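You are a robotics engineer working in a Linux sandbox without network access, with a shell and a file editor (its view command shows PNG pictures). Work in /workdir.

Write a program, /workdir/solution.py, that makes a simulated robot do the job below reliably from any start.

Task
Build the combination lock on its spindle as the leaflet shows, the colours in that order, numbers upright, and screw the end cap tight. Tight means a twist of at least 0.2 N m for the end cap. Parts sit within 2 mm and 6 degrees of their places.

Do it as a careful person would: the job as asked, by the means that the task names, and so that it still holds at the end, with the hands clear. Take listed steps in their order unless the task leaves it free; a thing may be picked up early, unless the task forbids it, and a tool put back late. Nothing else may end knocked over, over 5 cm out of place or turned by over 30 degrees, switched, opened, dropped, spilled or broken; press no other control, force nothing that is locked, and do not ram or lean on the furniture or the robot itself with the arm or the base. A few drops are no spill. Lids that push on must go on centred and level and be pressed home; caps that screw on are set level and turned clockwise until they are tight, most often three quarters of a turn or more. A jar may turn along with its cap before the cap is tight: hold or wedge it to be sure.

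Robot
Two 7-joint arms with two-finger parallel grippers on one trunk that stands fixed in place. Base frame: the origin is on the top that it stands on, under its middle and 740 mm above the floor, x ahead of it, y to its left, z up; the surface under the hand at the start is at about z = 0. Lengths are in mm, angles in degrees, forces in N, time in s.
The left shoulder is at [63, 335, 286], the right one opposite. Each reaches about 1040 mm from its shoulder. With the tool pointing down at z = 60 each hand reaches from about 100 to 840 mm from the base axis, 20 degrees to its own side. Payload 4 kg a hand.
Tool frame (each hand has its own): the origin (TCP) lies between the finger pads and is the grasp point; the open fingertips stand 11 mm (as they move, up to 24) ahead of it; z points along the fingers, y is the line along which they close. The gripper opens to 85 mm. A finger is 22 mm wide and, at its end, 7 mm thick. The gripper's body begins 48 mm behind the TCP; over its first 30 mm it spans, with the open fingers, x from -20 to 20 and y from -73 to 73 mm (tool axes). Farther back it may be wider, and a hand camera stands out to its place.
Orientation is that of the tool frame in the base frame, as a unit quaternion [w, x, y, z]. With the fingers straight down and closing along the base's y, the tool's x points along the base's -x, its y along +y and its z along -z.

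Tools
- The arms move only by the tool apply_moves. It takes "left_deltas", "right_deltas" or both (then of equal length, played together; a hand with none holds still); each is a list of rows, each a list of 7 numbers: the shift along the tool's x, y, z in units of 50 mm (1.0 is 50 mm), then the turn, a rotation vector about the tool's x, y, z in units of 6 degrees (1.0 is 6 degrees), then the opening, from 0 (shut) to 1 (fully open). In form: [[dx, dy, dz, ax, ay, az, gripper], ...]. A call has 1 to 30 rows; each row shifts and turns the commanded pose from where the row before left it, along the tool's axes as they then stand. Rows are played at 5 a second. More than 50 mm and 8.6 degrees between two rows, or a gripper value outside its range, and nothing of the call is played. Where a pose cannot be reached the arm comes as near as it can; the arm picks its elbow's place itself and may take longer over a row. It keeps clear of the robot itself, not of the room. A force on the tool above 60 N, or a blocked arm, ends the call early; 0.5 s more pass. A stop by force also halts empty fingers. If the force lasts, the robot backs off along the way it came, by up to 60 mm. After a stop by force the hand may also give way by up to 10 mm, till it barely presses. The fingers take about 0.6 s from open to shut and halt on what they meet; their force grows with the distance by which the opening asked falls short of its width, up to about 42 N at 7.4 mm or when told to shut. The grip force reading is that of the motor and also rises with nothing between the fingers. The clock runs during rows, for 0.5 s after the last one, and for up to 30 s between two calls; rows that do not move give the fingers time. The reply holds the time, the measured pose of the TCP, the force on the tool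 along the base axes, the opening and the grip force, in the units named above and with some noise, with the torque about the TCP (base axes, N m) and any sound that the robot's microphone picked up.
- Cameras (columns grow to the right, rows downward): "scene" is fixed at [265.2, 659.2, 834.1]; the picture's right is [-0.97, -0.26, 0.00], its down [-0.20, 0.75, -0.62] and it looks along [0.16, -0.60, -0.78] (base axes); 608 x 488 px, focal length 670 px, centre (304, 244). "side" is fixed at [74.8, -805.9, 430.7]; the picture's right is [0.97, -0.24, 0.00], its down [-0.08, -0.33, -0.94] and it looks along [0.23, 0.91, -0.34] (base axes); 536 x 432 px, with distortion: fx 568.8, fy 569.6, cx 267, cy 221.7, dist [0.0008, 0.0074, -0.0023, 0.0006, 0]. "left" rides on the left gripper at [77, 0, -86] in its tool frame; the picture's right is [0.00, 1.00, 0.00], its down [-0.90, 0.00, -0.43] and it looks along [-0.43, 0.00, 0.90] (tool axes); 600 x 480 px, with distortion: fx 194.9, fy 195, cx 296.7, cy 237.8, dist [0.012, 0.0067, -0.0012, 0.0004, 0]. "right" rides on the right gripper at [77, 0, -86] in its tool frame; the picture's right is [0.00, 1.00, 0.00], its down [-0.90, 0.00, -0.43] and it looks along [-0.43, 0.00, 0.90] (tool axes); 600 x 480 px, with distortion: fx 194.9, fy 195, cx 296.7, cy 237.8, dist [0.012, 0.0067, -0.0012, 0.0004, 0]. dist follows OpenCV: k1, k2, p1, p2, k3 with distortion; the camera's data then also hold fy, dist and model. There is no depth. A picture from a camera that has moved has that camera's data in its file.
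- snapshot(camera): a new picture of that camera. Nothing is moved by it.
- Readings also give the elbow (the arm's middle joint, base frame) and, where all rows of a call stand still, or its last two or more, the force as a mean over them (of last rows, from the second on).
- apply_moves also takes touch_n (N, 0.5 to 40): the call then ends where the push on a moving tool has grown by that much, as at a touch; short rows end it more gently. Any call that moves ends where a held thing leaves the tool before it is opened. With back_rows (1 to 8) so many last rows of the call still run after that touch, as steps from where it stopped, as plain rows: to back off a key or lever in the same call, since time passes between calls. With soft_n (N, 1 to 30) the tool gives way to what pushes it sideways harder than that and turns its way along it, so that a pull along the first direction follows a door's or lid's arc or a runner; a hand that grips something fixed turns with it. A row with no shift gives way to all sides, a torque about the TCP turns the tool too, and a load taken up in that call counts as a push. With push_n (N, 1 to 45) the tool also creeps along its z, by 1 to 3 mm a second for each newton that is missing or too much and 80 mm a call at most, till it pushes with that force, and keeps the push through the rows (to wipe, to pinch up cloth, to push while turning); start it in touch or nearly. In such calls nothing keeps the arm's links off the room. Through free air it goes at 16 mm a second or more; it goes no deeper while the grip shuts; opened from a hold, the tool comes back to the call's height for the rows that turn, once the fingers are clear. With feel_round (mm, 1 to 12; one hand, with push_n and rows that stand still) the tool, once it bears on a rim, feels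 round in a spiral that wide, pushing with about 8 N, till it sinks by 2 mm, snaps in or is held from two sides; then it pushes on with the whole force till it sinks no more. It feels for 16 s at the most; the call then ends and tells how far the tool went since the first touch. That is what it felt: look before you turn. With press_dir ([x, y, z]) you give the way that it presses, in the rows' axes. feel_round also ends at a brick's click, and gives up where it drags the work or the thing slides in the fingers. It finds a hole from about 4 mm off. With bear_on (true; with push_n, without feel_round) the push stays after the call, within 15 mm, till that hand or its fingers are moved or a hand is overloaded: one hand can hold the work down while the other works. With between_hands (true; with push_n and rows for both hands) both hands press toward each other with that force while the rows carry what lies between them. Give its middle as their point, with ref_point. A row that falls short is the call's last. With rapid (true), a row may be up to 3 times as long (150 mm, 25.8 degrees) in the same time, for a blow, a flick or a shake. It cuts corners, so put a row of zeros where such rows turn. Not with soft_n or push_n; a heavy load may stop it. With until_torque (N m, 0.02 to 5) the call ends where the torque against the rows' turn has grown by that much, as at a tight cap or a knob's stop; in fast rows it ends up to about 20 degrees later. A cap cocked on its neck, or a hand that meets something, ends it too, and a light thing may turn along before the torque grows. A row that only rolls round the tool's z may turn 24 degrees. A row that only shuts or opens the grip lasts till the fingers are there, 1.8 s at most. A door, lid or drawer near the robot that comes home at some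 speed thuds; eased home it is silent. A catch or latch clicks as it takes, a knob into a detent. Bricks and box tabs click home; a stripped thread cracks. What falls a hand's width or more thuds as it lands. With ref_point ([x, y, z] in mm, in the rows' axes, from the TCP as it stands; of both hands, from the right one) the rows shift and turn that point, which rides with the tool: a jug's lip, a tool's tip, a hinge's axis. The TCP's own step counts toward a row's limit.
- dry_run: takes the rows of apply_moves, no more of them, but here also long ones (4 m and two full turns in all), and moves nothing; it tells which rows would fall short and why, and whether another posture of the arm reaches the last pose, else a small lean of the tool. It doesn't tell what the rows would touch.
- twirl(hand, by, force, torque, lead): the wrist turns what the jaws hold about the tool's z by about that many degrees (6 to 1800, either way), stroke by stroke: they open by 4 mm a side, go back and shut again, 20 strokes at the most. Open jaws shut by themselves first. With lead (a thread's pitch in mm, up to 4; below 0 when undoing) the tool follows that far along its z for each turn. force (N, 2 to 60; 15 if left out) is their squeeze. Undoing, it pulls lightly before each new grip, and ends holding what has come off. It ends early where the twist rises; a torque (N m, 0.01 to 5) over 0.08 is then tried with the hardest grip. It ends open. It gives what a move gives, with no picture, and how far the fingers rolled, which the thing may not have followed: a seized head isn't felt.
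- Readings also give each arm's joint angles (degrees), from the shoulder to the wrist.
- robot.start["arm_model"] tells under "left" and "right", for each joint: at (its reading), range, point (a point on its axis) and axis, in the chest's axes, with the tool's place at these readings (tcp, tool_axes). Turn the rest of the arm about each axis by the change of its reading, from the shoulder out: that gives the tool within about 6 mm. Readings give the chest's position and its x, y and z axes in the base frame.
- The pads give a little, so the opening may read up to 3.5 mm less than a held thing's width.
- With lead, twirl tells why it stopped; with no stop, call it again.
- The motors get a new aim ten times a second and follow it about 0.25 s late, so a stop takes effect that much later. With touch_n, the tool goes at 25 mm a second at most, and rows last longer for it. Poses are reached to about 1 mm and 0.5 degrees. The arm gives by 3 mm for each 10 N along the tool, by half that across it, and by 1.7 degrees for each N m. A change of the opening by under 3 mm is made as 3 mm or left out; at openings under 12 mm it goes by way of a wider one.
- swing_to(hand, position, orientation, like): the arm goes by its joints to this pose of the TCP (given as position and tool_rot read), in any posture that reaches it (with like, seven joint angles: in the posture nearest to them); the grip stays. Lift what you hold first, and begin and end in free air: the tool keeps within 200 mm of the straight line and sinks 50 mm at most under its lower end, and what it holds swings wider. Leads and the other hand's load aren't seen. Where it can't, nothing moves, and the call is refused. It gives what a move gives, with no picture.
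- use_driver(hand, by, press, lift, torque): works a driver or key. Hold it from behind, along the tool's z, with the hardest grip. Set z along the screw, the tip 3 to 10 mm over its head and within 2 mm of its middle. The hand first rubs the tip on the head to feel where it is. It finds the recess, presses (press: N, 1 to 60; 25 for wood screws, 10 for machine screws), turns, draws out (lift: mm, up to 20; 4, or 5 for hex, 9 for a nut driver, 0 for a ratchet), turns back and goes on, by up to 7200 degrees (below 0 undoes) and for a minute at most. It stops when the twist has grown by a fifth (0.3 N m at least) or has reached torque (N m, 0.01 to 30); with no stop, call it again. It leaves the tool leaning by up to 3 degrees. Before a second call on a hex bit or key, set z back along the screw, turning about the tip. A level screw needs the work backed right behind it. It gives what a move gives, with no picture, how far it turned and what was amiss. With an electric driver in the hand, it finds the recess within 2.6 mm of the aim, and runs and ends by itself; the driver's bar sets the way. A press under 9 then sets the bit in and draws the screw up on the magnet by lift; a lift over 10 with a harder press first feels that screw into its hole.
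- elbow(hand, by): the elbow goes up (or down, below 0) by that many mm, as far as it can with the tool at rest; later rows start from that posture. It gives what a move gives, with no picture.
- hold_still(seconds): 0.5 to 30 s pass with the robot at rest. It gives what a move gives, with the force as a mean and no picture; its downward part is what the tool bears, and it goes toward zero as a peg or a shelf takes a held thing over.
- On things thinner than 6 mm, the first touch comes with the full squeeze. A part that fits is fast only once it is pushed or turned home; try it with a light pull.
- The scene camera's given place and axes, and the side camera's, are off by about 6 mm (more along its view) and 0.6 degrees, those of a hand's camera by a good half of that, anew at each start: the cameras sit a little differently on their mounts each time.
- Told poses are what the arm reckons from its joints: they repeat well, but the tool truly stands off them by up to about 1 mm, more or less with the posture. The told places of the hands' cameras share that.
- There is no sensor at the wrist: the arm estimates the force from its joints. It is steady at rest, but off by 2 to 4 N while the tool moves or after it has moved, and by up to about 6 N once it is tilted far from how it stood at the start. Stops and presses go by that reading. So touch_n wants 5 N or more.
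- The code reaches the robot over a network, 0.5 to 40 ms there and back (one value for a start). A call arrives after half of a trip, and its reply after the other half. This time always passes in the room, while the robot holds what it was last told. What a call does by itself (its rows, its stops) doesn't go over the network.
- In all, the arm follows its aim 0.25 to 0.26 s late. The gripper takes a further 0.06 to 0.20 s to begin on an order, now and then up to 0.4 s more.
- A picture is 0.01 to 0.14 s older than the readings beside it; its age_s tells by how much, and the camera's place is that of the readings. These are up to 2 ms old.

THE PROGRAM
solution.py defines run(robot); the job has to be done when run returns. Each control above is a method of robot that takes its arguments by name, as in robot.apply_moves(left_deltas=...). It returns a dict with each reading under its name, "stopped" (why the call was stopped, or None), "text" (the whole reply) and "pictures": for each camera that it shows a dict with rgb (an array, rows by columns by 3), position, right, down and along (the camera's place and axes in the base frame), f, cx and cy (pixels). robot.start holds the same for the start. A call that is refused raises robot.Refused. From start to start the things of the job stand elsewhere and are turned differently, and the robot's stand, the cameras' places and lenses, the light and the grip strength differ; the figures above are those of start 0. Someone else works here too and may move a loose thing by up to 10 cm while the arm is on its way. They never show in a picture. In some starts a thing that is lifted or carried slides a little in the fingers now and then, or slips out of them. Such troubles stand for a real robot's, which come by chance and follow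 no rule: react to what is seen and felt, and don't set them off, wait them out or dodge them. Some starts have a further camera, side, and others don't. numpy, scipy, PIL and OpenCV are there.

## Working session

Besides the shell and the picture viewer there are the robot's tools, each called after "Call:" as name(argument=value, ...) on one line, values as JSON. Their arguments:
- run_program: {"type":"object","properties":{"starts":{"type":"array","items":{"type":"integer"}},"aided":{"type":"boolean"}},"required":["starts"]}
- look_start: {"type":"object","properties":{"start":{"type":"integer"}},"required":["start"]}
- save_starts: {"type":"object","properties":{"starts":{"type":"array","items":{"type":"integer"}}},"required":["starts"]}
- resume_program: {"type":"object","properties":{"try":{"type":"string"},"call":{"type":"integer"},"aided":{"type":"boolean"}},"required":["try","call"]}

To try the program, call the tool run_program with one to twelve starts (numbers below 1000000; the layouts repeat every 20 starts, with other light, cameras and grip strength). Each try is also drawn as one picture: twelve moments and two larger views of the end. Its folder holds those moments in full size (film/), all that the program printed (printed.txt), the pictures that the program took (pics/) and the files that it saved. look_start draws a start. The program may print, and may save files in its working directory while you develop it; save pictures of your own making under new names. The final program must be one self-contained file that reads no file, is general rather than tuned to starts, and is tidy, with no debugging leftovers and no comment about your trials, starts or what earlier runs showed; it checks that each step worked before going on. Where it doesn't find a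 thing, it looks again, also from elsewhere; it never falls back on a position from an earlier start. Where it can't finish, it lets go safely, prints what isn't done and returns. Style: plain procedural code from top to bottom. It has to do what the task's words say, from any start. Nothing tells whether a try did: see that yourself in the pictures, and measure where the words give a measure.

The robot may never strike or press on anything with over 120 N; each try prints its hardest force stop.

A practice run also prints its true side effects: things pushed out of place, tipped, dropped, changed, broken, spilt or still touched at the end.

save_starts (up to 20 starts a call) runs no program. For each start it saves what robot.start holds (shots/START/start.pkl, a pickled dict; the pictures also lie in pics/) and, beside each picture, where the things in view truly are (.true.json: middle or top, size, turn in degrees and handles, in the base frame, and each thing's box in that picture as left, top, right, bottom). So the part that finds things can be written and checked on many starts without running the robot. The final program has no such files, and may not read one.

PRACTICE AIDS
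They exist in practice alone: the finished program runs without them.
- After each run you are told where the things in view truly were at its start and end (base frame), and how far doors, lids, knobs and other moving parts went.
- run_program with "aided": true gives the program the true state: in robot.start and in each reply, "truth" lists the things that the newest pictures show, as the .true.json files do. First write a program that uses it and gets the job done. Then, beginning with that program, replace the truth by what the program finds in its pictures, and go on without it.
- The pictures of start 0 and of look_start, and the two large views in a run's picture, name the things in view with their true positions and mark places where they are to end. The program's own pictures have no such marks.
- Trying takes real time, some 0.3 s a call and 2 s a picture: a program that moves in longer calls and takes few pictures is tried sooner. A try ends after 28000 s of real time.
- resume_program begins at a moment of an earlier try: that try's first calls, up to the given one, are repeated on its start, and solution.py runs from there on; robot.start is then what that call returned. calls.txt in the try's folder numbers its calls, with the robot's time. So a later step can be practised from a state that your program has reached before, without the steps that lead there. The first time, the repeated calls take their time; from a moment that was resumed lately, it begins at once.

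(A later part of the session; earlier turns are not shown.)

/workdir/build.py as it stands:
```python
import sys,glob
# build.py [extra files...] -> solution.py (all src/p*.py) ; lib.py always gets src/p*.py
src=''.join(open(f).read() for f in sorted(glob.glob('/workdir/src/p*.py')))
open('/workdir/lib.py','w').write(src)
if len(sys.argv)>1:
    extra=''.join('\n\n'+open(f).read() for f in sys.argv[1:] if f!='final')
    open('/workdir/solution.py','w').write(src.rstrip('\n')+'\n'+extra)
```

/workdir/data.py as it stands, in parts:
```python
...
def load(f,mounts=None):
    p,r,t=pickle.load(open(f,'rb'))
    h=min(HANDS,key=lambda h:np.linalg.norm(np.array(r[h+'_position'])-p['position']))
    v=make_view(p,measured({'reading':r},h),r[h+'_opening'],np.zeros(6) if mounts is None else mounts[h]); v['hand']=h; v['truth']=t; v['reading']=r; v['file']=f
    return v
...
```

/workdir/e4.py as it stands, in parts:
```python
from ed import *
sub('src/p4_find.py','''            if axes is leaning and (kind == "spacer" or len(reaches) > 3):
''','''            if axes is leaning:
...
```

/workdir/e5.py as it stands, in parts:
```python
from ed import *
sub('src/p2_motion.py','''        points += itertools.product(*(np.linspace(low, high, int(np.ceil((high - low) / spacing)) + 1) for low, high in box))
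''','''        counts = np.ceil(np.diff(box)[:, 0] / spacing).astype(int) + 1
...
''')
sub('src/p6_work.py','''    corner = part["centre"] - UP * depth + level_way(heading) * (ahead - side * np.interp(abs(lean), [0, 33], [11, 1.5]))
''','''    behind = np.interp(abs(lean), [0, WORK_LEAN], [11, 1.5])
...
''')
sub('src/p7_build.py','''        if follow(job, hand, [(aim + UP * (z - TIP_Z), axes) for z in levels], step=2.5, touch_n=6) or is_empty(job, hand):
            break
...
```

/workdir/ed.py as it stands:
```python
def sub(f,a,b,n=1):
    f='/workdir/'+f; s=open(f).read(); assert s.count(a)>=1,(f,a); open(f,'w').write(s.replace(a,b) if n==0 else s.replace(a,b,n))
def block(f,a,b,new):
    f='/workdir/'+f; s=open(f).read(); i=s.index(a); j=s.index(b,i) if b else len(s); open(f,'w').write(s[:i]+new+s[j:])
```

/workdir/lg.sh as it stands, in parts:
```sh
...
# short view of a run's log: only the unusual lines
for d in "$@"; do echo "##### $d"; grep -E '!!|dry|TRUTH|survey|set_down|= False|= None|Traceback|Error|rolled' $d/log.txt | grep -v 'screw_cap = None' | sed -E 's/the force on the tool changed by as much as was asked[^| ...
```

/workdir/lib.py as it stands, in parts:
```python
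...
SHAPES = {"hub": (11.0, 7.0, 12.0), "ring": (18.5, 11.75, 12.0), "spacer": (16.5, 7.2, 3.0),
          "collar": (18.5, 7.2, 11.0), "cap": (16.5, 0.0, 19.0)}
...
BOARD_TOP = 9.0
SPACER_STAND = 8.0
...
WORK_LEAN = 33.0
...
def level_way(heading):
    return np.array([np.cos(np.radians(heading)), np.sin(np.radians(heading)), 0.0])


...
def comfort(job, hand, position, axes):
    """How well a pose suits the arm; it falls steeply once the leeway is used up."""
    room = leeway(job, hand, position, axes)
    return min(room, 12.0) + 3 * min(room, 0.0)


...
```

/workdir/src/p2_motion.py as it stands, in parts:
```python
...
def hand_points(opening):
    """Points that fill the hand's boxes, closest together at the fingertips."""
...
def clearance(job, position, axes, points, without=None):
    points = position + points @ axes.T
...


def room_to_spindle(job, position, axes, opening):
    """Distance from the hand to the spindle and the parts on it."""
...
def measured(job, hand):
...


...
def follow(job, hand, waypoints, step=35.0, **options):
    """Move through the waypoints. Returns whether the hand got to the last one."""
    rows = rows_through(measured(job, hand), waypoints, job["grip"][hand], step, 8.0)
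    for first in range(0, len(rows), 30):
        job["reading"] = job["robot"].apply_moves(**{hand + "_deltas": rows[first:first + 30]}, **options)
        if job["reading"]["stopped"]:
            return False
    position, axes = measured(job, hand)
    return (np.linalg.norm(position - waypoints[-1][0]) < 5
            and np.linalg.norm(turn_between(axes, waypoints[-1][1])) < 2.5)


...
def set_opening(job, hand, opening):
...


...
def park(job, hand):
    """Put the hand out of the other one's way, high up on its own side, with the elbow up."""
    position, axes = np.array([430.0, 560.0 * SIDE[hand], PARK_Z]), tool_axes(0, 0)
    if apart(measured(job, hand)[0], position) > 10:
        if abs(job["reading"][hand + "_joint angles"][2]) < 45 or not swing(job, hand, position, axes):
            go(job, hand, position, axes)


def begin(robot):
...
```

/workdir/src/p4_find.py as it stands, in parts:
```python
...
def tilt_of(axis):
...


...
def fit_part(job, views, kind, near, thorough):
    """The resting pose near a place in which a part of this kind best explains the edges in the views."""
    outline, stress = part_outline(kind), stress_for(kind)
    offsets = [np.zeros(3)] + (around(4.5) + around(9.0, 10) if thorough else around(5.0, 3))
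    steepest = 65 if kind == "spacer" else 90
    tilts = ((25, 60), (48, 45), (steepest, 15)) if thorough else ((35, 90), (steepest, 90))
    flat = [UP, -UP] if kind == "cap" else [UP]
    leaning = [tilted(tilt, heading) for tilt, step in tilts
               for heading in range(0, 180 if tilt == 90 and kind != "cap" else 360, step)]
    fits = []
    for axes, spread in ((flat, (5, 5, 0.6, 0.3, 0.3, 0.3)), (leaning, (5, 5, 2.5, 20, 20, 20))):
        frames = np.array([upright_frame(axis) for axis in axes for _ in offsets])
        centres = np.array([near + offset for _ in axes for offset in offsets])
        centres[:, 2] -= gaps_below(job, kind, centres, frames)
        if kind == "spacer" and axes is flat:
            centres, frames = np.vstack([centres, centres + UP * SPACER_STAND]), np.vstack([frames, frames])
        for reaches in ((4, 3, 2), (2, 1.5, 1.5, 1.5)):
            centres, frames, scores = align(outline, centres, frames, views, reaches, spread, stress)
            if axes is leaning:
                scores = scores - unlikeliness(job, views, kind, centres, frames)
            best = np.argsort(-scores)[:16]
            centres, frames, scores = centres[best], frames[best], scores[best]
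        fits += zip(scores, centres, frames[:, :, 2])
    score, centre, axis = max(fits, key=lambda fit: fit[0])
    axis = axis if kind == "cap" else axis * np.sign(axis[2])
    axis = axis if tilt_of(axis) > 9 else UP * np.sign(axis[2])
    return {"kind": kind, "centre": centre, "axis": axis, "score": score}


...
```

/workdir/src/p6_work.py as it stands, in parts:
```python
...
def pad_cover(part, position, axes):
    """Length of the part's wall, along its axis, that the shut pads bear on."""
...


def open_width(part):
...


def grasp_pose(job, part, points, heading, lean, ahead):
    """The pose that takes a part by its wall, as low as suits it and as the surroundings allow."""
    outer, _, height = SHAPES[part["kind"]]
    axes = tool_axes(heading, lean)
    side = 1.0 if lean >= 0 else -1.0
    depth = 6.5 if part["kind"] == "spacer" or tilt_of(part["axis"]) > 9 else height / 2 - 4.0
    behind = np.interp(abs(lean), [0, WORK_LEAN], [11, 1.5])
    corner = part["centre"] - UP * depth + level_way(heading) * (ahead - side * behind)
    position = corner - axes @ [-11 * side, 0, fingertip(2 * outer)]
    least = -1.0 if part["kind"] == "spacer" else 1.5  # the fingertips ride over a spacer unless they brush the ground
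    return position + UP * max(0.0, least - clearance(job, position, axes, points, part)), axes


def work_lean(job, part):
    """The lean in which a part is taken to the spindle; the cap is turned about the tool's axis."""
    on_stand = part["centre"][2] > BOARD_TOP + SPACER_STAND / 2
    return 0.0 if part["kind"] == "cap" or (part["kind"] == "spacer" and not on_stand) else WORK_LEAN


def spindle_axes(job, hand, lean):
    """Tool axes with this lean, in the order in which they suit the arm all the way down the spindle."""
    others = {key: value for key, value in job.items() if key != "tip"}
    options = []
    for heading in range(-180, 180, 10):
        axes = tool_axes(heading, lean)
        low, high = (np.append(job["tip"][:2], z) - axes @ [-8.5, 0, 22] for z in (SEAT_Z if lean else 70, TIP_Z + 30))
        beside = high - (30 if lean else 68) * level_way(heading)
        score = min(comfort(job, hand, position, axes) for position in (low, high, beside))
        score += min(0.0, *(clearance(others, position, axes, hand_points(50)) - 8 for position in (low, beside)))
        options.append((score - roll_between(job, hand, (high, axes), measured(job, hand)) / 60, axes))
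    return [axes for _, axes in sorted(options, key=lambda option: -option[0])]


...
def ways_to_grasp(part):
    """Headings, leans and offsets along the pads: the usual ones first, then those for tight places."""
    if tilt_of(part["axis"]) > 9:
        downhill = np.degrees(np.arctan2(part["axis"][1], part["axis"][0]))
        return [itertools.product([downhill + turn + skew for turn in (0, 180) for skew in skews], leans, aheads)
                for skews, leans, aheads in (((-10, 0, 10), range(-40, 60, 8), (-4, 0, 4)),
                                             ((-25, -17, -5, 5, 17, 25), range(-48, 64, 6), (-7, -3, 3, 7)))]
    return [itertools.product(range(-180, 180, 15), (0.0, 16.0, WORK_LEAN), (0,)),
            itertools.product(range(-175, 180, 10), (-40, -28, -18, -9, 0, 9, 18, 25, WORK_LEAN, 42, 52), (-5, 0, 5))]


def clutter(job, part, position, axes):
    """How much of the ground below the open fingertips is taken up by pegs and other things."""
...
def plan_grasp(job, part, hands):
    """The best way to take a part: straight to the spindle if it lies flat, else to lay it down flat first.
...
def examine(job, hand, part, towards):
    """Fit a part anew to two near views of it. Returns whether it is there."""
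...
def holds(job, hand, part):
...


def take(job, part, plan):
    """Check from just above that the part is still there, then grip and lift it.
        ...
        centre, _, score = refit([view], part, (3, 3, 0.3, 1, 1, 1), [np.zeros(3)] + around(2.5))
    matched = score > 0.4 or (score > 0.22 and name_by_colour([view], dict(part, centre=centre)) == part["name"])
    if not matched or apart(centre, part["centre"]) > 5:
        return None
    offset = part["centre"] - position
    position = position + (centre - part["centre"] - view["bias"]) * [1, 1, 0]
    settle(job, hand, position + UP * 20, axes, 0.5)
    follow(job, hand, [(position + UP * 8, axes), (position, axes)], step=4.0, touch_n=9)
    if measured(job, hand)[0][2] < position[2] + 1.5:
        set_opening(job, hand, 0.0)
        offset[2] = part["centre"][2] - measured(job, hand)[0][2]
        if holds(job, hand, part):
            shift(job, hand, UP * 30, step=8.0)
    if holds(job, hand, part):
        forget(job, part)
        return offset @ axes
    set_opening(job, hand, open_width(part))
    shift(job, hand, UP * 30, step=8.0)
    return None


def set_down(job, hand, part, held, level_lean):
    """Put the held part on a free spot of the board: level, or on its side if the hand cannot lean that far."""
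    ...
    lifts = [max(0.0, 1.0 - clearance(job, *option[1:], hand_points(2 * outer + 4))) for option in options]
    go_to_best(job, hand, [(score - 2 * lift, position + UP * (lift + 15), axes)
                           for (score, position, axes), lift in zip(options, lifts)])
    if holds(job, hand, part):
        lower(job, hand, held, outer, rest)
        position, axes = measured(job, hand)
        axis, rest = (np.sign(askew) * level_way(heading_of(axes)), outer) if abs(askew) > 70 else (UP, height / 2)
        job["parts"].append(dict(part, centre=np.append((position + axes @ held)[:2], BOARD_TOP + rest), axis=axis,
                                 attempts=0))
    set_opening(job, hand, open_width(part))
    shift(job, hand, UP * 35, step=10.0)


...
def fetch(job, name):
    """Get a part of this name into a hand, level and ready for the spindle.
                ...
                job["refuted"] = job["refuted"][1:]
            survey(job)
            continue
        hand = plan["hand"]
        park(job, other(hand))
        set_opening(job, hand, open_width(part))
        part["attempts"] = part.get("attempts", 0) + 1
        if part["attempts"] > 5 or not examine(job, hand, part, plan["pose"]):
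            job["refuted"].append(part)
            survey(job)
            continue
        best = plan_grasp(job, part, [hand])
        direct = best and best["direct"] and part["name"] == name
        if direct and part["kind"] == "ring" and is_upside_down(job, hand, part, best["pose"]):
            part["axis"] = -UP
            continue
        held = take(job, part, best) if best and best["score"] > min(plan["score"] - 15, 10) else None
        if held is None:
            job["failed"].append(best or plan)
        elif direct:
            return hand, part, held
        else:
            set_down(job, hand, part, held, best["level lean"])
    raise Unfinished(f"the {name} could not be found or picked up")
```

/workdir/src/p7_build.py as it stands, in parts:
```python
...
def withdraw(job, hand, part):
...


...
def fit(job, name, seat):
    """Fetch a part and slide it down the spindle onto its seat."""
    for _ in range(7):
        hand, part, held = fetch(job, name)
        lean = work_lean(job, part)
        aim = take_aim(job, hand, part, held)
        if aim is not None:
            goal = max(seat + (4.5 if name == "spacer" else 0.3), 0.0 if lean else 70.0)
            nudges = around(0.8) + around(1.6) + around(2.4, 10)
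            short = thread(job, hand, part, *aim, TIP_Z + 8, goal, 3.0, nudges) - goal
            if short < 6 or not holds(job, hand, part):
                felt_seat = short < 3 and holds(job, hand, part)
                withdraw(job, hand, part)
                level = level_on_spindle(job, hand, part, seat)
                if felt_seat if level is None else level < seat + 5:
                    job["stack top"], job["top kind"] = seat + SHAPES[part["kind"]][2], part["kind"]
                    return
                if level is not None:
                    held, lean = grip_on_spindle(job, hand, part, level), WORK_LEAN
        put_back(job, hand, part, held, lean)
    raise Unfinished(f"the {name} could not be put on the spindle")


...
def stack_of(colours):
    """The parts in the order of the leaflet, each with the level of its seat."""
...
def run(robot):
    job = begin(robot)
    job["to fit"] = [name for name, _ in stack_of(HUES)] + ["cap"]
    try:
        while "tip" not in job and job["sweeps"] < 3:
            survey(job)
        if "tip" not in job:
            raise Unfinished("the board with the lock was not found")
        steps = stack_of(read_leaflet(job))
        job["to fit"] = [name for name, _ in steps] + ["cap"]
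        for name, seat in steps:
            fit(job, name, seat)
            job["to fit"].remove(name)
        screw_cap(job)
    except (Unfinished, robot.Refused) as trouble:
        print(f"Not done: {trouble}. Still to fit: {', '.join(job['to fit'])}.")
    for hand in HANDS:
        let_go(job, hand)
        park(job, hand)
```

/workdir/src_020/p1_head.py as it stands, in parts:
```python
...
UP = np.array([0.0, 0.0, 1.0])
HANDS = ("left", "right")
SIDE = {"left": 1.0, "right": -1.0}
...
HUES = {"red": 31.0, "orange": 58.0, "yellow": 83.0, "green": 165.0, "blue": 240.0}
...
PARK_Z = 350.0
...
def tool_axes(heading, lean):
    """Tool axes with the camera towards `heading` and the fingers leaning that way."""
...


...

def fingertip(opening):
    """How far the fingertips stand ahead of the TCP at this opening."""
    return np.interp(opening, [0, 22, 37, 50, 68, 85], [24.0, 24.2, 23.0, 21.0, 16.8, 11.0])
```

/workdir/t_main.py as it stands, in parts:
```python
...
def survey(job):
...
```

View /workdir/v/a.png

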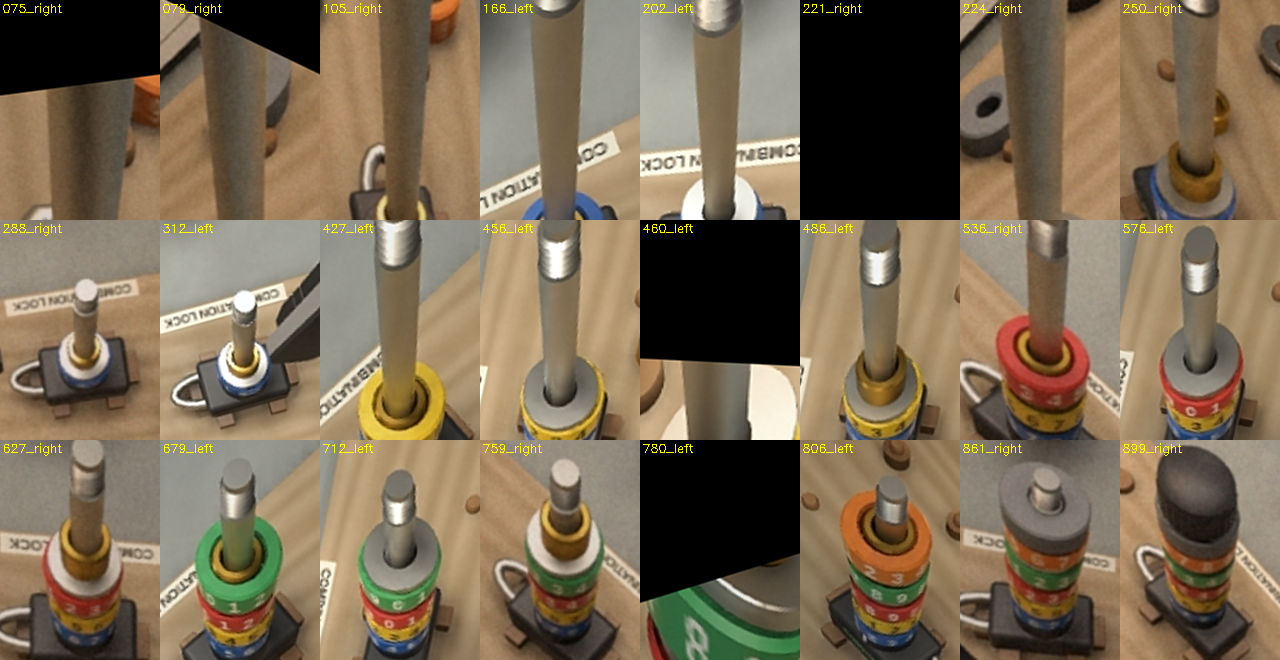

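```bash
cd /workdir && cp -r src src_022 && cat > e6.py <<'EOF'
from ed import *
sub('src/p2_motion.py','''    """Put the hand out of the other one's way, high up on its own side, with the elbow up."""
    position, axes = np.array([430.0, 560.0 * SIDE[hand], PARK_Z]), tool_axes(0, 0)
''','''    """Put the hand out of the other one's way, high up on its own side, with the wrist clear of the fixed cameras."""
    cameras = [picture["position"] for name, picture in job["robot"].start["pictures"].items() if name not in HANDS]
    places, axes = np.array([[x, 560.0 * SIDE[hand], PARK_Z] for x in (430.0, 250.0)]), tool_axes(0, 0)
    gaps = np.linalg.norm(places[:, None] + UP * job["arm"][hand]["hand"] - cameras, axis=-1).min(axis=1)
    position = places[np.argmax(np.minimum(gaps, 160))]
''')
sub('src/p6_work.py','''            job["refuted"].append(part)
            survey(job)
''','''            print(f"The {title(part['name'])} is not to be had where it was seen; looking again.")
            job["refuted"].append(part)
            survey(job)
''')
sub('src/p6_work.py','''        if held is None:
            job["failed"].append(best or plan)
''','''        if held is None:
            print(f"The {title(part['name'])} was not picked up; trying again.")
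            job["failed"].append(best or plan)
''')
sub('src/p6_work.py','''attempts=0))
    set_opening''','''attempts=0))
    else:
        print(f"The {title(part['name'])} slipped out of the fingers.")
    set_opening''')
sub('src/p7_build.py','''    if holds(job, hand, part):
        set_down(job, hand, part, held, lean)
    else:
        withdraw(job, hand, part)
''','''    if holds(job, hand, part):
        print(f"The {title(part['name'])} did not go on; laying it down to take it anew.")
        set_down(job, hand, part, held, lean)
    else:
        print(f"The {title(part['name'])} slipped out of the fingers.")
        withdraw(job, hand, part)
''')
sub('src/p1_head.py','''def fingertip(opening):''','''def title(name):
    return f"{name} ring" if name in HUES else name


def fingertip(opening):''')
sub('src/p6_work.py','f"the {name} could not be found','f"the {title(name)} could not be found')
sub('src/p7_build.py','f"the {name} could not be put','f"the {title(name)} could not be put')
sub('src/p7_build.py',"{', '.join(job['to fit'])}","{', '.join(map(title, job['to fit']))}")
EOF
python3 e6.py && python3 build.py final && cat > lint.py <<'EOF'
import ast,collections
s=open('/workdir/solution.py').read(); t=ast.parse(s)
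loads=collections.Counter(n.id for n in ast.walk(t) if isinstance(n,ast.Name) and isinstance(n.ctx,ast.Load))
for n in t.body:
    names=[n.name] if isinstance(n,(ast.FunctionDef,ast.ClassDef)) else [x.id for a in getattr(n,'targets',[]) for x in ast.walk(a) if isinstance(x,ast.Name)] if isinstance(n,ast.Assign) else [a.asname or a.name for a in n.names] if isinstance(n,(ast.Import,ast.ImportFrom)) else []
    for x in names:
        if not loads[x] and x!='run': print('unused',x)
    if isinstance(n,ast.FunctionDef):
        L={x.id for x in ast.walk(n) if isinstance(x,ast.Name) and isinstance(x.ctx,ast.Load)}
        S={x.id for x in ast.walk(n) if isinstance(x,ast.Name) and isinstance(x.ctx,ast.Store)}|{a.arg for x in ast.walk(n) if isinstance(x,ast.arguments) for a in x.args}
        if S-L-{'_'}: print(n.name,'unused',S-L-{'_'})
import builtins
G={x.id for x in ast.walk(t) if isinstance(x,ast.Name) and isinstance(x.ctx,ast.Store)}|{a.arg for x in ast.walk(t) if isinstance(x,ast.arguments) for a in x.args+([x.vararg] if x.vararg else [])+([x.kwarg] if x.kwarg else [])}|{n.name for n in ast.walk(t) if isinstance(n,(ast.FunctionDef,ast.ClassDef,ast.ExceptHandler))}|{a.asname or a.name for n in t.body if isinstance(n,(ast.Import,ast.ImportFrom)) for a in n.names}
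print('undefined',[x for x in loads if x not in G and not hasattr(builtins,x)])
print('long',[i+1 for i,l in enumerate(s.split('\n')) if len(l)>120],'lines',s.count('\n'))
EOF
python3 lint.py; python3 build.py t_main.py t_drop.py
```

```text
line_outline unused {'eye'}
work_lean unused {'job'}
undefined []
long [] lines 1572
```

Call:
run_program(starts=[41,36,25,31], aided=true)

```text
start 41: the program ran to its end; ended at 2479 s after 1783 calls; force stops 0; side effects: none; picture: runs/023_start41/film.png
truly, at the start (base frame, mm): code hub middle [278.0, 93.0, 15.0], turned 61.0 degrees; blue number ring middle [278.0, -234.0, 15.0], turned 54.0 degrees; spacer ring middle [345.0, 259.0, 19.0], turned -90.0 degrees; code hub middle [290.0, 300.0, 15.0], turned 5.0 degrees; yellow number ring middle [157.0, -270.0, 14.0], turned 84.0 degrees; spacer ring middle [345.0, 191.0, 19.0], turned -90.0 degrees; code hub middle [179.0, 77.0, 15.0], turned 80.0 degrees; red number ring middle [351.0, -241.0, 15.0], turned 110.0 degrees; spacer ring middle [345.0, 123.0, 19.0], turned -90.0 degrees; code hub middle [221.0, 356.0, 6.0], turned -151.0 degrees; green number ring middle [263.0, -135.0, 15.0], turned -153.0 degrees; spacer ring middle [345.0, 55.0, 19.0], turned -90.0 degrees; code hub middle [177.0, 131.0, 15.0], turned 31.0 degrees; orange number ring middle [191.0, -126.0, 15.0], turned 38.0 degrees; reset collar middle [370.0, -44.0, 15.0], turned -105.0 degrees; end cap middle [397.0, -128.0, 19.0], turned 136.0 degrees
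truly, at the end (base frame, mm): code hub middle [235.0, 20.0, 49.0], turned 92.0 degrees; blue number ring middle [235.0, 20.0, 49.0], turned 19.0 degrees; code hub middle [290.0, 300.0, 15.0], turned 5.0 degrees; yellow number ring middle [234.0, 20.0, 64.0], turned 147.0 degrees; spacer ring middle [273.0, 20.0, 11.0], turned -36.0 degrees; code hub middle [235.0, 19.0, 80.0], turned -63.0 degrees; red number ring middle [234.0, 19.0, 80.0], turned -164.0 degrees; spacer ring middle [235.0, 19.0, 72.0], turned -110.0 degrees; code hub middle [235.0, 19.0, 96.0], turned -170.0 degrees; green number ring middle [235.0, 19.0, 96.0], turned 172.0 degrees; spacer ring middle [235.0, 19.0, 57.0], turned -107.0 degrees; code hub middle [235.0, 20.0, 65.0], turned 49.0 degrees; orange number ring middle [191.0, -126.0, 15.0], turned 38.0 degrees; reset collar middle [370.0, -44.0, 15.0], turned -105.0 degrees; end cap middle [397.0, -128.0, 19.0], turned 136.0 degrees; green crew t-shirt middle [294.0, 559.0, 57.0], its own corners (two of the hem, then the upper outer ends) [[203.0, 595.0, 6.0], [242.0, 565.0, 5.0], [187.0, 470.0, 14.0], [205.0, 530.0, 5.0]], the middle of its top edge [332.0, 554.0, 101.0], 11% lying open
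The hub slipped out of the fingers.
The spacer slipped out of the fingers.
The hub slipped out of the fingers.
The red ring slipped out of the fingers.
The spacer slipped out of the fingers.
The spacer slipped out of the fingers.
The hub was not picked up; trying again.
The hub slipped out of the fingers.
The spacer was not picked up; trying again.
The spacer was not picked up; trying again.
The spacer was not picked up; trying again.
The spacer is not to be had where it was seen; looking again.
Not done: the spacer could not be found or picked up. Still to fit: spacer, hub, orange ring, collar, cap.
sim 2479.4 cpu 708 pics 257 calls 1783

start 36: the program ran to its end; ended at 2371 s after 1697 calls; force stops 0; side effects: none; picture: runs/023_start36/film.png
truly, at the start (base frame, mm): code hub middle [239.0, -199.0, 15.0], turned -164.0 degrees; blue number ring middle [327.0, -317.0, 15.0], turned -90.0 degrees; spacer ring middle [395.0, 110.0, 19.0], turned -90.0 degrees; code hub middle [302.0, -37.0, 15.0], turned -16.0 degrees; yellow number ring middle [372.0, -401.0, 15.0], turned -121.0 degrees; spacer ring middle [395.0, 42.0, 19.0], turned -90.0 degrees; code hub middle [450.0, 98.0, 15.0], turned 152.0 degrees; red number ring middle [255.0, -245.0, 15.0], turned -90.0 degrees; spacer ring middle [395.0, -26.0, 19.0], turned -90.0 degrees; code hub middle [211.0, 66.0, 15.0], turned 161.0 degrees; green number ring middle [202.0, -121.0, 12.0], turned -177.0 degrees; spacer ring middle [395.0, -94.0, 19.0], turned -90.0 degrees; code hub middle [217.0, 142.0, 15.0], turned 137.0 degrees; orange number ring middle [205.0, -380.0, 13.0], turned -6.0 degrees; reset collar middle [445.0, -165.0, 15.0], turned 142.0 degrees; end cap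 middle [342.0, -119.0, 19.0], turned 49.0 degrees
truly, at the end (base frame, mm): code hub middle [239.0, -199.0, 15.0], turned -164.0 degrees; blue number ring middle [286.0, -130.0, 49.0], turned -50.0 degrees; spacer ring middle [286.0, -130.0, 72.0], turned -61.0 degrees; code hub middle [286.0, -130.0, 49.0], turned -12.0 degrees; yellow number ring middle [287.0, -130.0, 64.0], turned -67.0 degrees; spacer ring middle [285.0, -130.0, 57.0], turned -171.0 degrees; code hub middle [286.0, -129.0, 80.0], turned 61.0 degrees; red number ring middle [286.0, -129.0, 80.0], turned 44.0 degrees; spacer ring middle [316.0, -177.0, 11.0], turned 33.0 degrees; code hub middle [286.0, -130.0, 65.0], turned -131.0 degrees; green number ring middle [285.0, -130.0, 96.0], turned -149.0 degrees; spacer ring middle [286.0, -130.0, 88.0], turned -89.0 degrees; code hub middle [286.0, -130.0, 96.0], turned -76.0 degrees; orange number ring middle [205.0, -380.0, 13.0], turned -6.0 degrees; reset collar middle [445.0, -165.0, 15.0], turned 142.0 degrees; end cap middle [342.0, -120.0, 19.0], turned 49.0 degrees
The blue ring slipped out of the fingers.
The spacer was not picked up; trying again.
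The spacer slipped out of the fingers.
The hub slipped out of the fingers.
The yellow ring slipped out of the fingers.
The spacer slipped out of the fingers.
The red ring slipped out of the fingers.
The spacer slipped out of the fingers.
The hub slipped out of the fingers.
The green ring slipped out of the fingers.
The spacer was not picked up; trying again.
The spacer was not picked up; trying again.
The spacer was not picked up; trying again.
The spacer was not picked up; trying again.
The spacer was not picked up; trying again.
Not done: the spacer could not be found or picked up. Still to fit: spacer, hub, orange ring, collar, cap.
sim 2371.0 cpu 2205 pics 273 calls 1697

start 25: the program ran to its end; ended at 2916 s after 2177 calls; force stops 0; side effects: none; picture: runs/023_start25/film.png
truly, at the start (base frame, mm): code hub middle [197.0, 211.0, 15.0], turned -38.0 degrees; blue number ring middle [280.0, -178.0, 15.0], turned 146.0 degrees; spacer ring middle [345.0, 209.0, 19.0], turned -90.0 degrees; code hub middle [153.0, -7.0, 11.0], turned 105.0 degrees; yellow number ring middle [178.0, -198.0, 15.0], turned -144.0 degrees; spacer ring middle [345.0, 141.0, 19.0], turned -90.0 degrees; code hub middle [352.0, 269.0, 15.0], turned -176.0 degrees; red number ring middle [265.0, -269.0, 15.0], turned -2.0 degrees; spacer ring middle [345.0, 73.0, 19.0], turned -90.0 degrees; code hub middle [395.0, 216.0, 15.0], turned -64.0 degrees; green number ring middle [356.0, -271.0, 15.0], turned -160.0 degrees; spacer ring middle [345.0, 5.0, 19.0], turned -90.0 degrees; code hub middle [279.0, 260.0, 15.0], turned -120.0 degrees; orange number ring middle [170.0, 79.0, 15.0], turned -58.0 degrees; reset collar middle [290.0, 73.0, 15.0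], turned -101.0 degrees; end cap middle [414.0, -175.0, 19.0], turned -56.0 degrees
truly, at the end (base frame, mm): code hub middle [235.0, -31.0, 80.0], turned -7.0 degrees; blue number ring middle [234.0, -31.0, 49.0], turned -86.0 degrees; spacer ring middle [235.0, -31.0, 88.0], turned -152.0 degrees; code hub middle [235.0, -31.0, 111.0], turned -109.0 degrees; yellow number ring middle [234.0, -31.0, 65.0], turned -180.0 degrees; spacer ring middle [234.0, -30.0, 72.0], turned 142.0 degrees; code hub middle [235.0, -31.0, 49.0], turned -25.0 degrees; red number ring middle [236.0, -31.0, 80.0], turned -15.0 degrees; spacer ring middle [235.0, -30.0, 104.0], turned 49.0 degrees; code hub middle [234.0, -31.0, 65.0], turned -168.0 degrees; green number ring middle [235.0, -32.0, 96.0], turned -117.0 degrees; spacer ring middle [234.0, -31.0, 57.0], turned -140.0 degrees; code hub middle [235.0, -30.0, 96.0], turned 42.0 degrees; orange number ring middle [235.0, -32.0, 111.0], turned -68.0 degrees; reset collar middle [235.0, -31.0, 123.0], turned -159.0 degrees; end cap middle [235.0, -30.0, 138.0], turned 16.0 degrees
The hub slipped out of the fingers.
The blue ring slipped out of the fingers.
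The spacer slipped out of the fingers.
The yellow ring slipped out of the fingers.
The spacer slipped out of the fingers.
The hub slipped out of the fingers.
The spacer slipped out of the fingers.
The hub slipped out of the fingers.
The green ring slipped out of the fingers.
The spacer was not picked up; trying again.
The spacer was not picked up; trying again.
The spacer was not picked up; trying again.
The spacer was not picked up; trying again.
The spacer was not picked up; trying again.
The spacer is not to be had where it was seen; looking again.
The spacer was not picked up; trying again.
The spacer was not picked up; trying again.
The spacer was not picked up; trying again.
The spacer was not picked up; trying again.
The spacer was not picked up; trying again.
The spacer is not to be had where it was seen; looking again.
The spacer was not picked up; trying again.
The spacer slipped out of the fingers.
The hub was not picked up; trying again.
The hub slipped out of the fingers.
The hub was not picked up; trying again.
The collar slipped out of the fingers.
The cap slipped out of the fingers.
sim 2916.0 cpu 986 pics 304 calls 2177

start 31: the program ran to its end; ended at 3357 s after 2464 calls; force stops 0; side effects: none; picture: runs/023_start31/film.png
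truly, at the start (base frame, mm): code hub middle [197.0, 53.0, 10.0], turned 80.0 degrees; blue number ring middle [199.0, -231.0, 11.0], turned 94.0 degrees; spacer ring middle [395.0, 209.0, 19.0], turned -90.0 degrees; code hub middle [217.0, -40.0, 15.0], turned -158.0 degrees; yellow number ring middle [292.0, -327.0, 15.0], turned 121.0 degrees; spacer ring middle [395.0, 141.0, 19.0], turned -90.0 degrees; code hub middle [362.0, 275.0, 15.0], turned 171.0 degrees; red number ring middle [202.0, 119.0, 12.0], turned -162.0 degrees; spacer ring middle [395.0, 73.0, 19.0], turned -90.0 degrees; code hub middle [337.0, 198.0, 15.0], turned -135.0 degrees; green number ring middle [375.0, -278.0, 15.0], turned -170.0 degrees; spacer ring middle [395.0, 5.0, 19.0], turned -90.0 degrees; code hub middle [268.0, 118.0, 15.0], turned 74.0 degrees; orange number ring middle [255.0, -218.0, 15.0], turned -90.0 degrees; reset collar middle [454.0, 138.0, 15.0], turned 51.0 degrees; end cap middle [422.0, -127.0, 19.0], turned 5.0 degrees
truly, at the end (base frame, mm): code hub middle [285.0, -30.0, 111.0], turned -120.0 degrees; blue number ring middle [283.0, -30.0, 49.0], turned 133.0 degrees; spacer ring middle [284.0, -31.0, 57.0], turned -154.0 degrees; code hub middle [284.0, -30.0, 49.0], turned -154.0 degrees; yellow number ring middle [284.0, -30.0, 64.0], turned 146.0 degrees; spacer ring middle [284.0, -31.0, 103.0], turned -66.0 degrees; code hub middle [284.0, -30.0, 80.0], turned 168.0 degrees; red number ring middle [284.0, -30.0, 80.0], turned -140.0 degrees; spacer ring middle [284.0, -31.0, 72.0], turned -97.0 degrees; code hub middle [284.0, -30.0, 65.0], turned 169.0 degrees; green number ring middle [285.0, -31.0, 95.0], turned -129.0 degrees;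 spacer ring middle [284.0, -29.0, 88.0], turned 127.0 degrees; code hub middle [285.0, -30.0, 96.0], turned 120.0 degrees; orange number ring middle [285.0, -31.0, 111.0], turned -135.0 degrees; reset collar middle [394.0, 74.0, 23.0], turned 22.0 degrees; end cap middle [437.0, -45.0, 19.0], turned 0.0 degrees
The spacer slipped out of the fingers.
The hub slipped out of the fingers.
The hub was not picked up; trying again.
The spacer slipped out of the fingers.
The hub was not picked up; trying again.
The hub slipped out of the fingers.
The red ring slipped out of the fingers.
The spacer slipped out of the fingers.
The spacer was not picked up; trying again.
The spacer was not picked up; trying again.
The spacer was not picked up; trying again.
The green ring slipped out of the fingers.
The spacer was not picked up; trying again.
The spacer slipped out of the fingers.
The hub slipped out of the fingers.
The hub slipped out of the fingers.
The orange ring slipped out of the fingers.
The collar slipped out of the fingers.
The collar is not to be had where it was seen; looking again.
The collar is not to be had where it was seen; looking again.
The collar is not to be had where it was seen; looking again.
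The collar is not to be had where it was seen; looking again.
The collar was not picked up; trying again.
The collar is not to be had where it was seen; looking again.
The collar is not to be had where it was seen; looking again.
Not done: the collar could not be found or picked up. Still to fit: collar, cap.
sim 3356.8 cpu 2281 pics 365 calls 2464
```

```bash
cd /workdir; python3 build.py final; for r in 41 36; do echo "#### $r"; n=$(grep -n '==== ' runs/023_start$r/log.txt | tail -1 | cut -d: -f1); tail -n +$n runs/023_start$r/log.txt | grep -E 'TRUTH|examine|> take |refit|!!|< take|travel|dry|survey' | sed -E 's/stopped in row [0-9]+ \((left|right) hand\): //; s/apply_moves //; s/the force on the tool changed by as much as was asked[^|]*/touch /; s/ +/ /g; s/\(3, 3, 0.30, 1, 1, 1\) \.\.//' | cut -c1-150 | head -34; done
```

```text
#### 41
1744.4 dry: right hand would fall short: row 2, 3, 4 (row 2: joint 1 at its end (1 is at the shoulder); short by 33.0 mm and 8.0 degrees; another post
1744.4 travel right [306.51 22.21 76.67] h140/l5 = False
1751.6 !! call 1349 swing_to right: | [306.2 22.3 350.1] F [1.1, 0.6, 0.4] open 46.4 
1756.7 examine right <spacer [273.4 10.6 17.3] tilt 23 s 0.51> ([283.33 9.36 36.81], h-5/l-28) = True
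1756.7 survey (call 1355)
1837.0 examine left <spacer [273.8 9.2 17. ] tilt 23 s 0.55> ([287.97 12.59 33.92], h10/l-48) = True
1837.0 survey (call 1400)
1875.3 survey (call 1438)
1992.7 examine left <spacer [271.9 7.2 18.1] tilt 0 s 0.32> ([281.46 11.4 38.48], h5/l-18) = True
1992.7 > take <spacer [271.9 7.2 18.1] tilt 0 s 0.32> <plan left [279.5 7.9 38.5] h5/l-18 direct False ll -18 s 35>
2002.4 refit (view207) <spacer [271.9 7.2 18.1] tilt 0 s 0.32>  = ([273.19 9.21 18.09], [0. 0. 1.], 0.33)
2009.8 < take = None
2029.3 dry: right hand would fall short: row 2, 3, 4 (row 2: joint 1 at its end (1 is at the shoulder); short by 31.0 mm and 7.0 degrees; another post
2029.3 travel right [304.26 19.27 76.67] h140/l5 = False
2036.7 !! call 1529 swing_to right: | [304.3 19.3 350.9] F [0.5, -0.9, 0.2] open 46.4 
2043.3 examine right <spacer [271.9 7.2 18.1] tilt 0 s 0.32> ([279.48 7.89 38.48], h5/l-18) = False
2043.3 survey (call 1535)
2085.4 survey (call 1574)
2153.0 dry: right hand would fall short: row 2, 3, 4, 5, 6 (row 2: joint 1 at its end (1 is at the shoulder); short by 17.0 mm and 0.0 degrees; anothe
2153.0 travel right [320. 196.56 189.52] h90/l25 = False
2154.5 survey (call 1615)
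2199.3 dry: right hand would fall short: row 6 (row 6: joint 1 at its end (1 is at the shoulder); short by 27.0 mm and 0.0 degrees; another posture of
2199.3 travel right [285. 101.56 189.52] h90/l25 = False
2207.6 !! call 1630 swing_to right: | [284.2 101.1 349.2] F [-0.2, 0.8, 0.2] open 85.1 
2234.5 survey (call 1657)
2305.6 survey (call 1697)
2370.7 survey (call 1735)
#### 36
1654.9 survey (call 1256)
1738.1 examine right <spacer [ 312. -172.8 23.6] tilt 51 s 0.44> ([ 325.04 -181.1 39.59], h-30/l-48) = True
1738.1 > take <spacer [ 312. -172.8 23.6] tilt 51 s 0.44> <plan right [ 323. -177.6 41.8] h-24/l-42 direct False ll 6 s 37>
1743.3 refit (view200) <spacer [ 312. -172.8 23.6] tilt 51 s 0.44>  = ([ 311.57 -172.99 23.69], [ 0.51 -0.58 0.63], 0.51)
1750.1 < take = None
1756.4 TRUTH new spacer ring [317.0, -177.0, 11.0] tilt 180
1760.2 examine right <spacer [ 316.6 -176.4 11.8] tilt 0 s 0.80> ([ 322.97 -177.62 41.84], h-24/l-42) = True
1760.2 > take <spacer [ 316.6 -176.4 11.8] tilt 0 s 0.80> <plan right [ 322.2 -179.1 32.8] h-25/l-9 direct False ll -9 s 30>
1763.7 refit (view203) <spacer [ 316.6 -176.4 11.8] tilt 0 s 0.80>  = ([ 316.76 -176.3 11.77], [ 0. -0. 1.], 0.69)
1770.8 < take = None
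1796.6 examine left <spacer [ 316.2 -177.6 10.8] tilt 0 s 0.71> ([ 322.24 -179.06 32.75], h-25/l-9) = True
1796.6 survey (call 1360)
1842.1 survey (call 1400)
1907.1 survey (call 1437)
2013.0 examine right <spacer [ 315.7 -176.9 11. ] tilt 0 s 0.71> ([ 322.71 -181.03 32.75], h-25/l-9) = True
2013.0 survey (call 1487)
2055.2 survey (call 1526)
2118.9 survey (call 1564)
2224.5 examine left <spacer [ 316.3 -177.5 11.1] tilt 0 s 0.74> ([ 322.63 -181.08 32.75], h-25/l-9) = True
2224.5 survey (call 1616)
2266.3 survey (call 1653)
```

```bash
cd /workdir && F='s/stopped in row [0-9]+ \((left|right) hand\): //; s/apply_moves //; s/the force on the tool changed by as much as was asked[^|]*/touch /; s/ +/ /g; s/\(3, 3, 0.30, 1, 1, 1\) \.\.//; s/\) (<[^>]*>) +=/) =/; s/> take <[^>]*>/> take/'; echo "### 31"; n=$(grep -n '==== ' runs/023_start31/log.txt | tail -1 | cut -d: -f1); tail -n +$n runs/023_start31/log.txt | grep -E 'TRUTH|identify|> take |refit|< take' | sed -E "$F" | cut -c1-130 | sed -n 5,20p; echo "### 25"; awk '/==== /{c++} c==12' runs/023_start25/log.txt | grep -E 'TRUTH|identify|> take |!!|< take' | sed -E "$F" | cut -c1-130 | head -30;  echo "### 31 spacer"; awk '/==== /{c++} c==9' runs/023_start31/log.txt | grep -E 'TRUTH|identify|> take |!!|< take' | sed -E "$F" | cut -c1-130 | sed -n 4,22p
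```

```text
### 31
2534.8 < take_aim = None
2540.2 TRUTH new reset collar [394.0, 74.0, 23.0] tilt 0
2692.4 identify (view287, view288) [456.28 -59.24 25.8 ] (collar) True = ()
2776.2 identify (view297, view298) [454.31 257.68 26.85] (collar) True = (<collar [456.8 265.9 26. ] tilt 50 s 0.15>)
2930.9 identify (view315, view316) [455.88 -55.34 26.29] (collar) True = ()
3020.6 identify (view325, view326) [ 458.18 -314.02 26.25] (collar) True = ()
3094.9 identify (view335, view336) [224.56 -57.21 27.89] (collar) True = (<collar [221.9 -48.1 26.8] tilt 88 s 0.32>)
3094.9 > take <plan left [215.7 -48.2 45.4] h-180/l-16 direct False ll 72 s 35>
3103.0 refit (view337) = ([221.9 -48.52 26.79], [-1. -0. 0.04], 0.17)
3103.0 < take = None
3127.4 identify (view338, view339) [221.9 -48.15 26.8 ] (collar) True = ()
3211.5 identify (view348, view349) [455.63 -68.48 26.56] (collar) True = ()
### 25
1594.4 identify (view174, view175) [290.77 -51.84 11.73] (spacer) True = (<spacer [291.1 -54.1 10.9] tilt 0 s 0.82>)
1594.4 > take <plan right [295.5 -56.6 33.5] h150/l33 direct False ll 33 s 39>
1603.4 !! call 1193 right: the held thing left the tool; the commanded pose is now the meas | [293.8 -56.5 48.2] F [-0.2, 3.2, 0.3
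1605.8 < take = None
1627.2 identify (view177, view178) [291.14 -54.14 10.87] (spacer) True = (<spacer [289.4 -59.4 9.8] tilt 0 s 0.82>)
1627.2 > take <plan left [294.2 -58.1 33.5] h-165/l33 direct False ll 33 s 32>
1637.2 !! call 1224 left: the held thing left the tool; the commanded pose is now the measu | [293.6 -56.8 34.2] F [1.3, -0.9, 2.9
1639.6 < take = None
1660.9 identify (view180, view181) [289.43 -59.41 9.84] (spacer) True = (<spacer [288.8 -59.1 10.7] tilt 0 s 0.72>)
1660.9 > take <plan right [289.8 -59.6 32.8] h-25/l-9 direct False ll -9 s 38>
1672.2 < take = None
1682.1 identify (view183, view184) [288.76 -59.07 10.66] (spacer) True = (<spacer [288.9 -58.4 10.8] tilt 0 s 0.76>)
1682.1 > take <plan right [295.5 -63. 32.9] h-35/l-40 direct False ll -40 s 34>
1690.8 !! call 1272 right: the held thing left the tool; the commanded pose is now the meas | [294.7 -64.8 47.1] F [-0.1, 1.7, 2.2
1693.2 < take = None
1718.3 identify (view186, view187) [288.9 -58.4 10.83] (spacer) True = (<spacer [283.3 -62.9 10.6] tilt 0 s 0.59>)
1718.3 > take <plan left [291.1 -60.8 32.9] h15/l-40 direct False ll -40 s 32>
1732.9 !! call 1310 left: the held thing left the tool; the commanded pose is now the measu | [294.1 -61.8 36.3] F [-1.0, 0.5, 2.0
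1735.3 < take = None
1838.3 identify (view197, view198) [282.93 -56.65 9.79] (spacer) True = (<spacer [282.6 -57.1 10.2] tilt 0 s 0.73>)
1838.3 > take <plan left [280.2 -56.5 33.6] h-15/l-18 direct False ll -18 s 29>
1848.9 < take = None
1869.9 identify (view200, view201) [282.57 -57.12 10.16] (spacer) True = (<spacer [282.7 -54.5 11. ] tilt 0 s 0.76>)
1869.9 > take <plan right [290.5 -52.4 32.9] h15/l-40 direct False ll -40 s 30>
1880.0 !! call 1418 right: the held thing left the tool; the commanded pose is now the meas | [290.4 -53.4 45.9] F [-1.2, 3.9, 0.4
1882.5 < take = None
1902.5 identify (view203, view204) [282.74 -54.53 10.95] (spacer) True = (<spacer [283.5 -61.6 10.1] tilt 0 s 0.66>)
1902.5 > take <plan left [284.4 -62.4 32.8] h-45/l-9 direct False ll -9 s 19>
1913.9 < take = None
1922.5 identify (view206, view207) [283.54 -61.56 10.07] (spacer) True = (<spacer [282.5 -62.3 9.7] tilt 0 s 0.69>)
### 31 spacer
1155.8 TRUTH new spacer ring [347.0, 36.0, 11.0] tilt 0
1161.4 identify (view124, view125) [349.35 35.88 10.5 ] (spacer) True = (<spacer [348. 37.7 11.1] tilt 0 s 0.77>)
1161.4 > take <plan left [348. 37.7 31.3] h-15/l0 direct True ll 0 s 55>
1174.2 < take = [ 0. 0. 21.31]
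1177.1 !! call 874 left: | [225.2 5.2 173.5] F [-0.2, 1.0, 1.6] open 46.4 thud
1178.3 !! DROPPED at [225.2 5.1 173.5]
1178.3 < take_aim = None
1186.3 TRUTH new spacer ring [205.0, 13.0, 8.0] tilt 25
1261.8 identify (view135, view136) [337.79 -24.65 11.12] (spacer) True = (<spacer [336.9 -25.2 10.1] tilt 0 s 0.78>)
1261.8 > take <plan right [341.7 -26.5 33.5] h165/l33 direct False ll 33 s 36>
1274.6 < take = None
1301.4 identify (view138, view139) [336.86 -25.23 10.09] (spacer) True = (<spacer [339. -15.6 10.1] tilt 0 s 0.76>)
1301.4 > take <plan left [343.3 -13.1 33.5] h-150/l33 direct False ll 33 s 34>
1310.8 !! call 973 left: the held thing left the tool; the commanded pose is now the measu | [342.6 -12.4 47.3] F [0.2, 0.5, -1.1]
1313.4 < take = None
1338.2 identify (view141, view142) [339.02 -15.62 10.12] (spacer) True = (<spacer [336.7 -15.9 10.4] tilt 0 s 0.74>)
1338.2 > take <plan right [344. -19.3 32.9] h-25/l-40 direct False ll -40 s 33>
1352.3 < take = None
1375.0 identify (view144, view145) [336.67 -15.91 10.44] (spacer) True = (<spacer [332.2 -22.8 10.8] tilt 0 s 0.77>)
```

```bash
cd /workdir && cp -r src src_023 && cat > e7.py <<'EOF'
from ed import *
block('src/p6_work.py','def grasp_pose(','def spindle_axes(','''def corner_pose(corner, heading, lean, opening):
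    """The pose in which the fingertips' lowest corner is at this point."""
    axes = tool_axes(heading, lean)
    return corner - axes @ [-11 if lean >= 0 else 11, 0, fingertip(opening)], axes


def grasp_pose(job, part, points, heading, lean, ahead):
    """The pose that takes a part by its wall, as low as suits it and as the surroundings allow."""
    outer, _, height = SHAPES[part["kind"]]
    depth = 6.5 if part["kind"] == "spacer" or tilt_of(part["axis"]) > 9 else height / 2 - 4.0
    behind, least = np.interp(abs(lean), [0, WORK_LEAN], [11, 1.5]), 1.5
    if part["kind"] == "spacer":  # the fingers ride over it unless their rounded tips brush the ground right beside it
        behind, least = (np.interp(abs(lean), [0, 5, WORK_LEAN], ends) for ends in ((11, 4, 1.5), (-1, -1.5, -2.8)))
    corner = part["centre"] - UP * depth + level_way(heading) * (ahead - (behind if lean >= 0 else -behind))
    position, axes = corner_pose(corner, heading, lean, 2 * outer)
    return position + UP * max(0.0, least - clearance(job, position, axes, points, part)), axes


def work_lean(part):
    """The lean in which a part is taken to the spindle; the cap is turned about the tool's axis."""
    on_stand = part["centre"][2] > BOARD_TOP + SPACER_STAND / 2
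    return 0.0 if part["kind"] == "cap" or (part["kind"] == "spacer" and not on_stand) else WORK_LEAN


''')
sub('src/p6_work.py','work_lean(job, part)','work_lean(part)',0)
sub('src/p7_build.py','work_lean(job, part)','work_lean(part)',0)
sub('src/p6_work.py','''    return [itertools.product(range(-180, 180, 15), (0.0, 16.0, WORK_LEAN), (0,)),
            itertools.product(range(-175, 180, 10), (-40, -28, -18, -9, 0, 9, 18, 25, WORK_LEAN, 42, 52), (-5, 0, 5))]
''','''    aheads = (0,) if part["kind"] == "spacer" else (-5, 0, 5)
    return [itertools.product(range(-180, 180, 15), (0.0, 16.0, WORK_LEAN), (0,)),
            itertools.product(range(-175, 180, 10), (-40, -28, -18, -9, 0, 9, 18, 25, WORK_LEAN, 42, 52), aheads)]
''')
sub('src/p6_work.py','if measured(job, hand)[0][2] < position[2] + 1.5:','if measured(job, hand)[0][2] < position[2] + (2.5 if part["kind"] == "spacer" else 1.5):')
sub('src/p4_find.py','if kind == "spacer" and axes is flat:','if kind in ("spacer", "collar") and axes is flat:  # their bore fits the spacers\' stands')
EOF
python3 e7.py && cat > t_flat.py <<'EOF'
# practice only: leaning grasps of a spacer that lies on the board
def _exp(robot):
    job=begin(robot); job["to fit"]=[name for name,_ in stack_of(HUES)]+["cap"]
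    survey(job)
    hand,part,held=fetch(job,"spacer")
    set_down(job,hand,part,held,WORK_LEAN)
    part=job["parts"][-1]
    for k,lean in enumerate([33,-9,-40,16,-18,52,-28,9,33,42]):
        plan=plan_grasp(job,part,[hand]); set_opening(job,hand,open_width(part))
        if not examine(job,hand,part,plan["pose"]):
            print('lost'); survey(job); part=min([p for p in job["parts"] if p["kind"]=="spacer"],key=lambda p:p["centre"][2]); continue
        pts=np.vstack([hand_points(46),hand_points(33)])
        opts=[grasp_pose(job,part,pts,h,lean,0) for h in range(-180,180,15)]
        pose=max(opts,key=lambda p:comfort(job,hand,*p)-5*p[0][2]-20*clutter(job,part,*p)+min(room_to_spindle(job,*p,46),9)*3)
        plan=dict(plan,pose=pose); c=part["centre"].copy()
        held=take(job,part,plan)
        print('lean',lean,'plan z %.1f'%pose[0][2],'cover %.1f'%pad_cover(part,*pose),'held',held,None if held is None else 'z %.1f'%(c-pose[1]@held)[2])
        if held is not None:
            set_down(job,hand,part,held,lean); part=job["parts"][-1]
_run=_exp
EOF
python3 build.py t_main.py t_flat.py; cat t_flip.py | head -12; python3 -c "
import pickle;s=pickle.load(open('shots/1/start.pkl','rb'));print(list(s))"
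```

```text
def run(robot):
    job = begin(_R(robot))
    job["to fit"] = [name for name, _ in stack_of(HUES)] + ["cap"]
    survey(job)
    for name in ('red','cap','collar'):
        _log('==== '+name)
        for p in job['parts']:
            if p['name']==name: p['axis']=-UP
        try:
            hand,part,held=fetch(job,name)
        except Unfinished as e:
            _log(str(e)); continue
['stopped', 'text', 'time_s', 'left_position', 'left_tool_rot', 'left_ft_force', 'left_ft_torque', 'left_opening', 'left_finger_force', 'left_joint angles', 'left_elbow', 'right_position', 'right_tool_rot', 'right_ft_force', 'right_ft_torque', 'right_opening', 'right_finger_force', 'right_joint angles', 'right_elbow', 'chest position', 'chest axes', 'pictures', 'arm_model']
```

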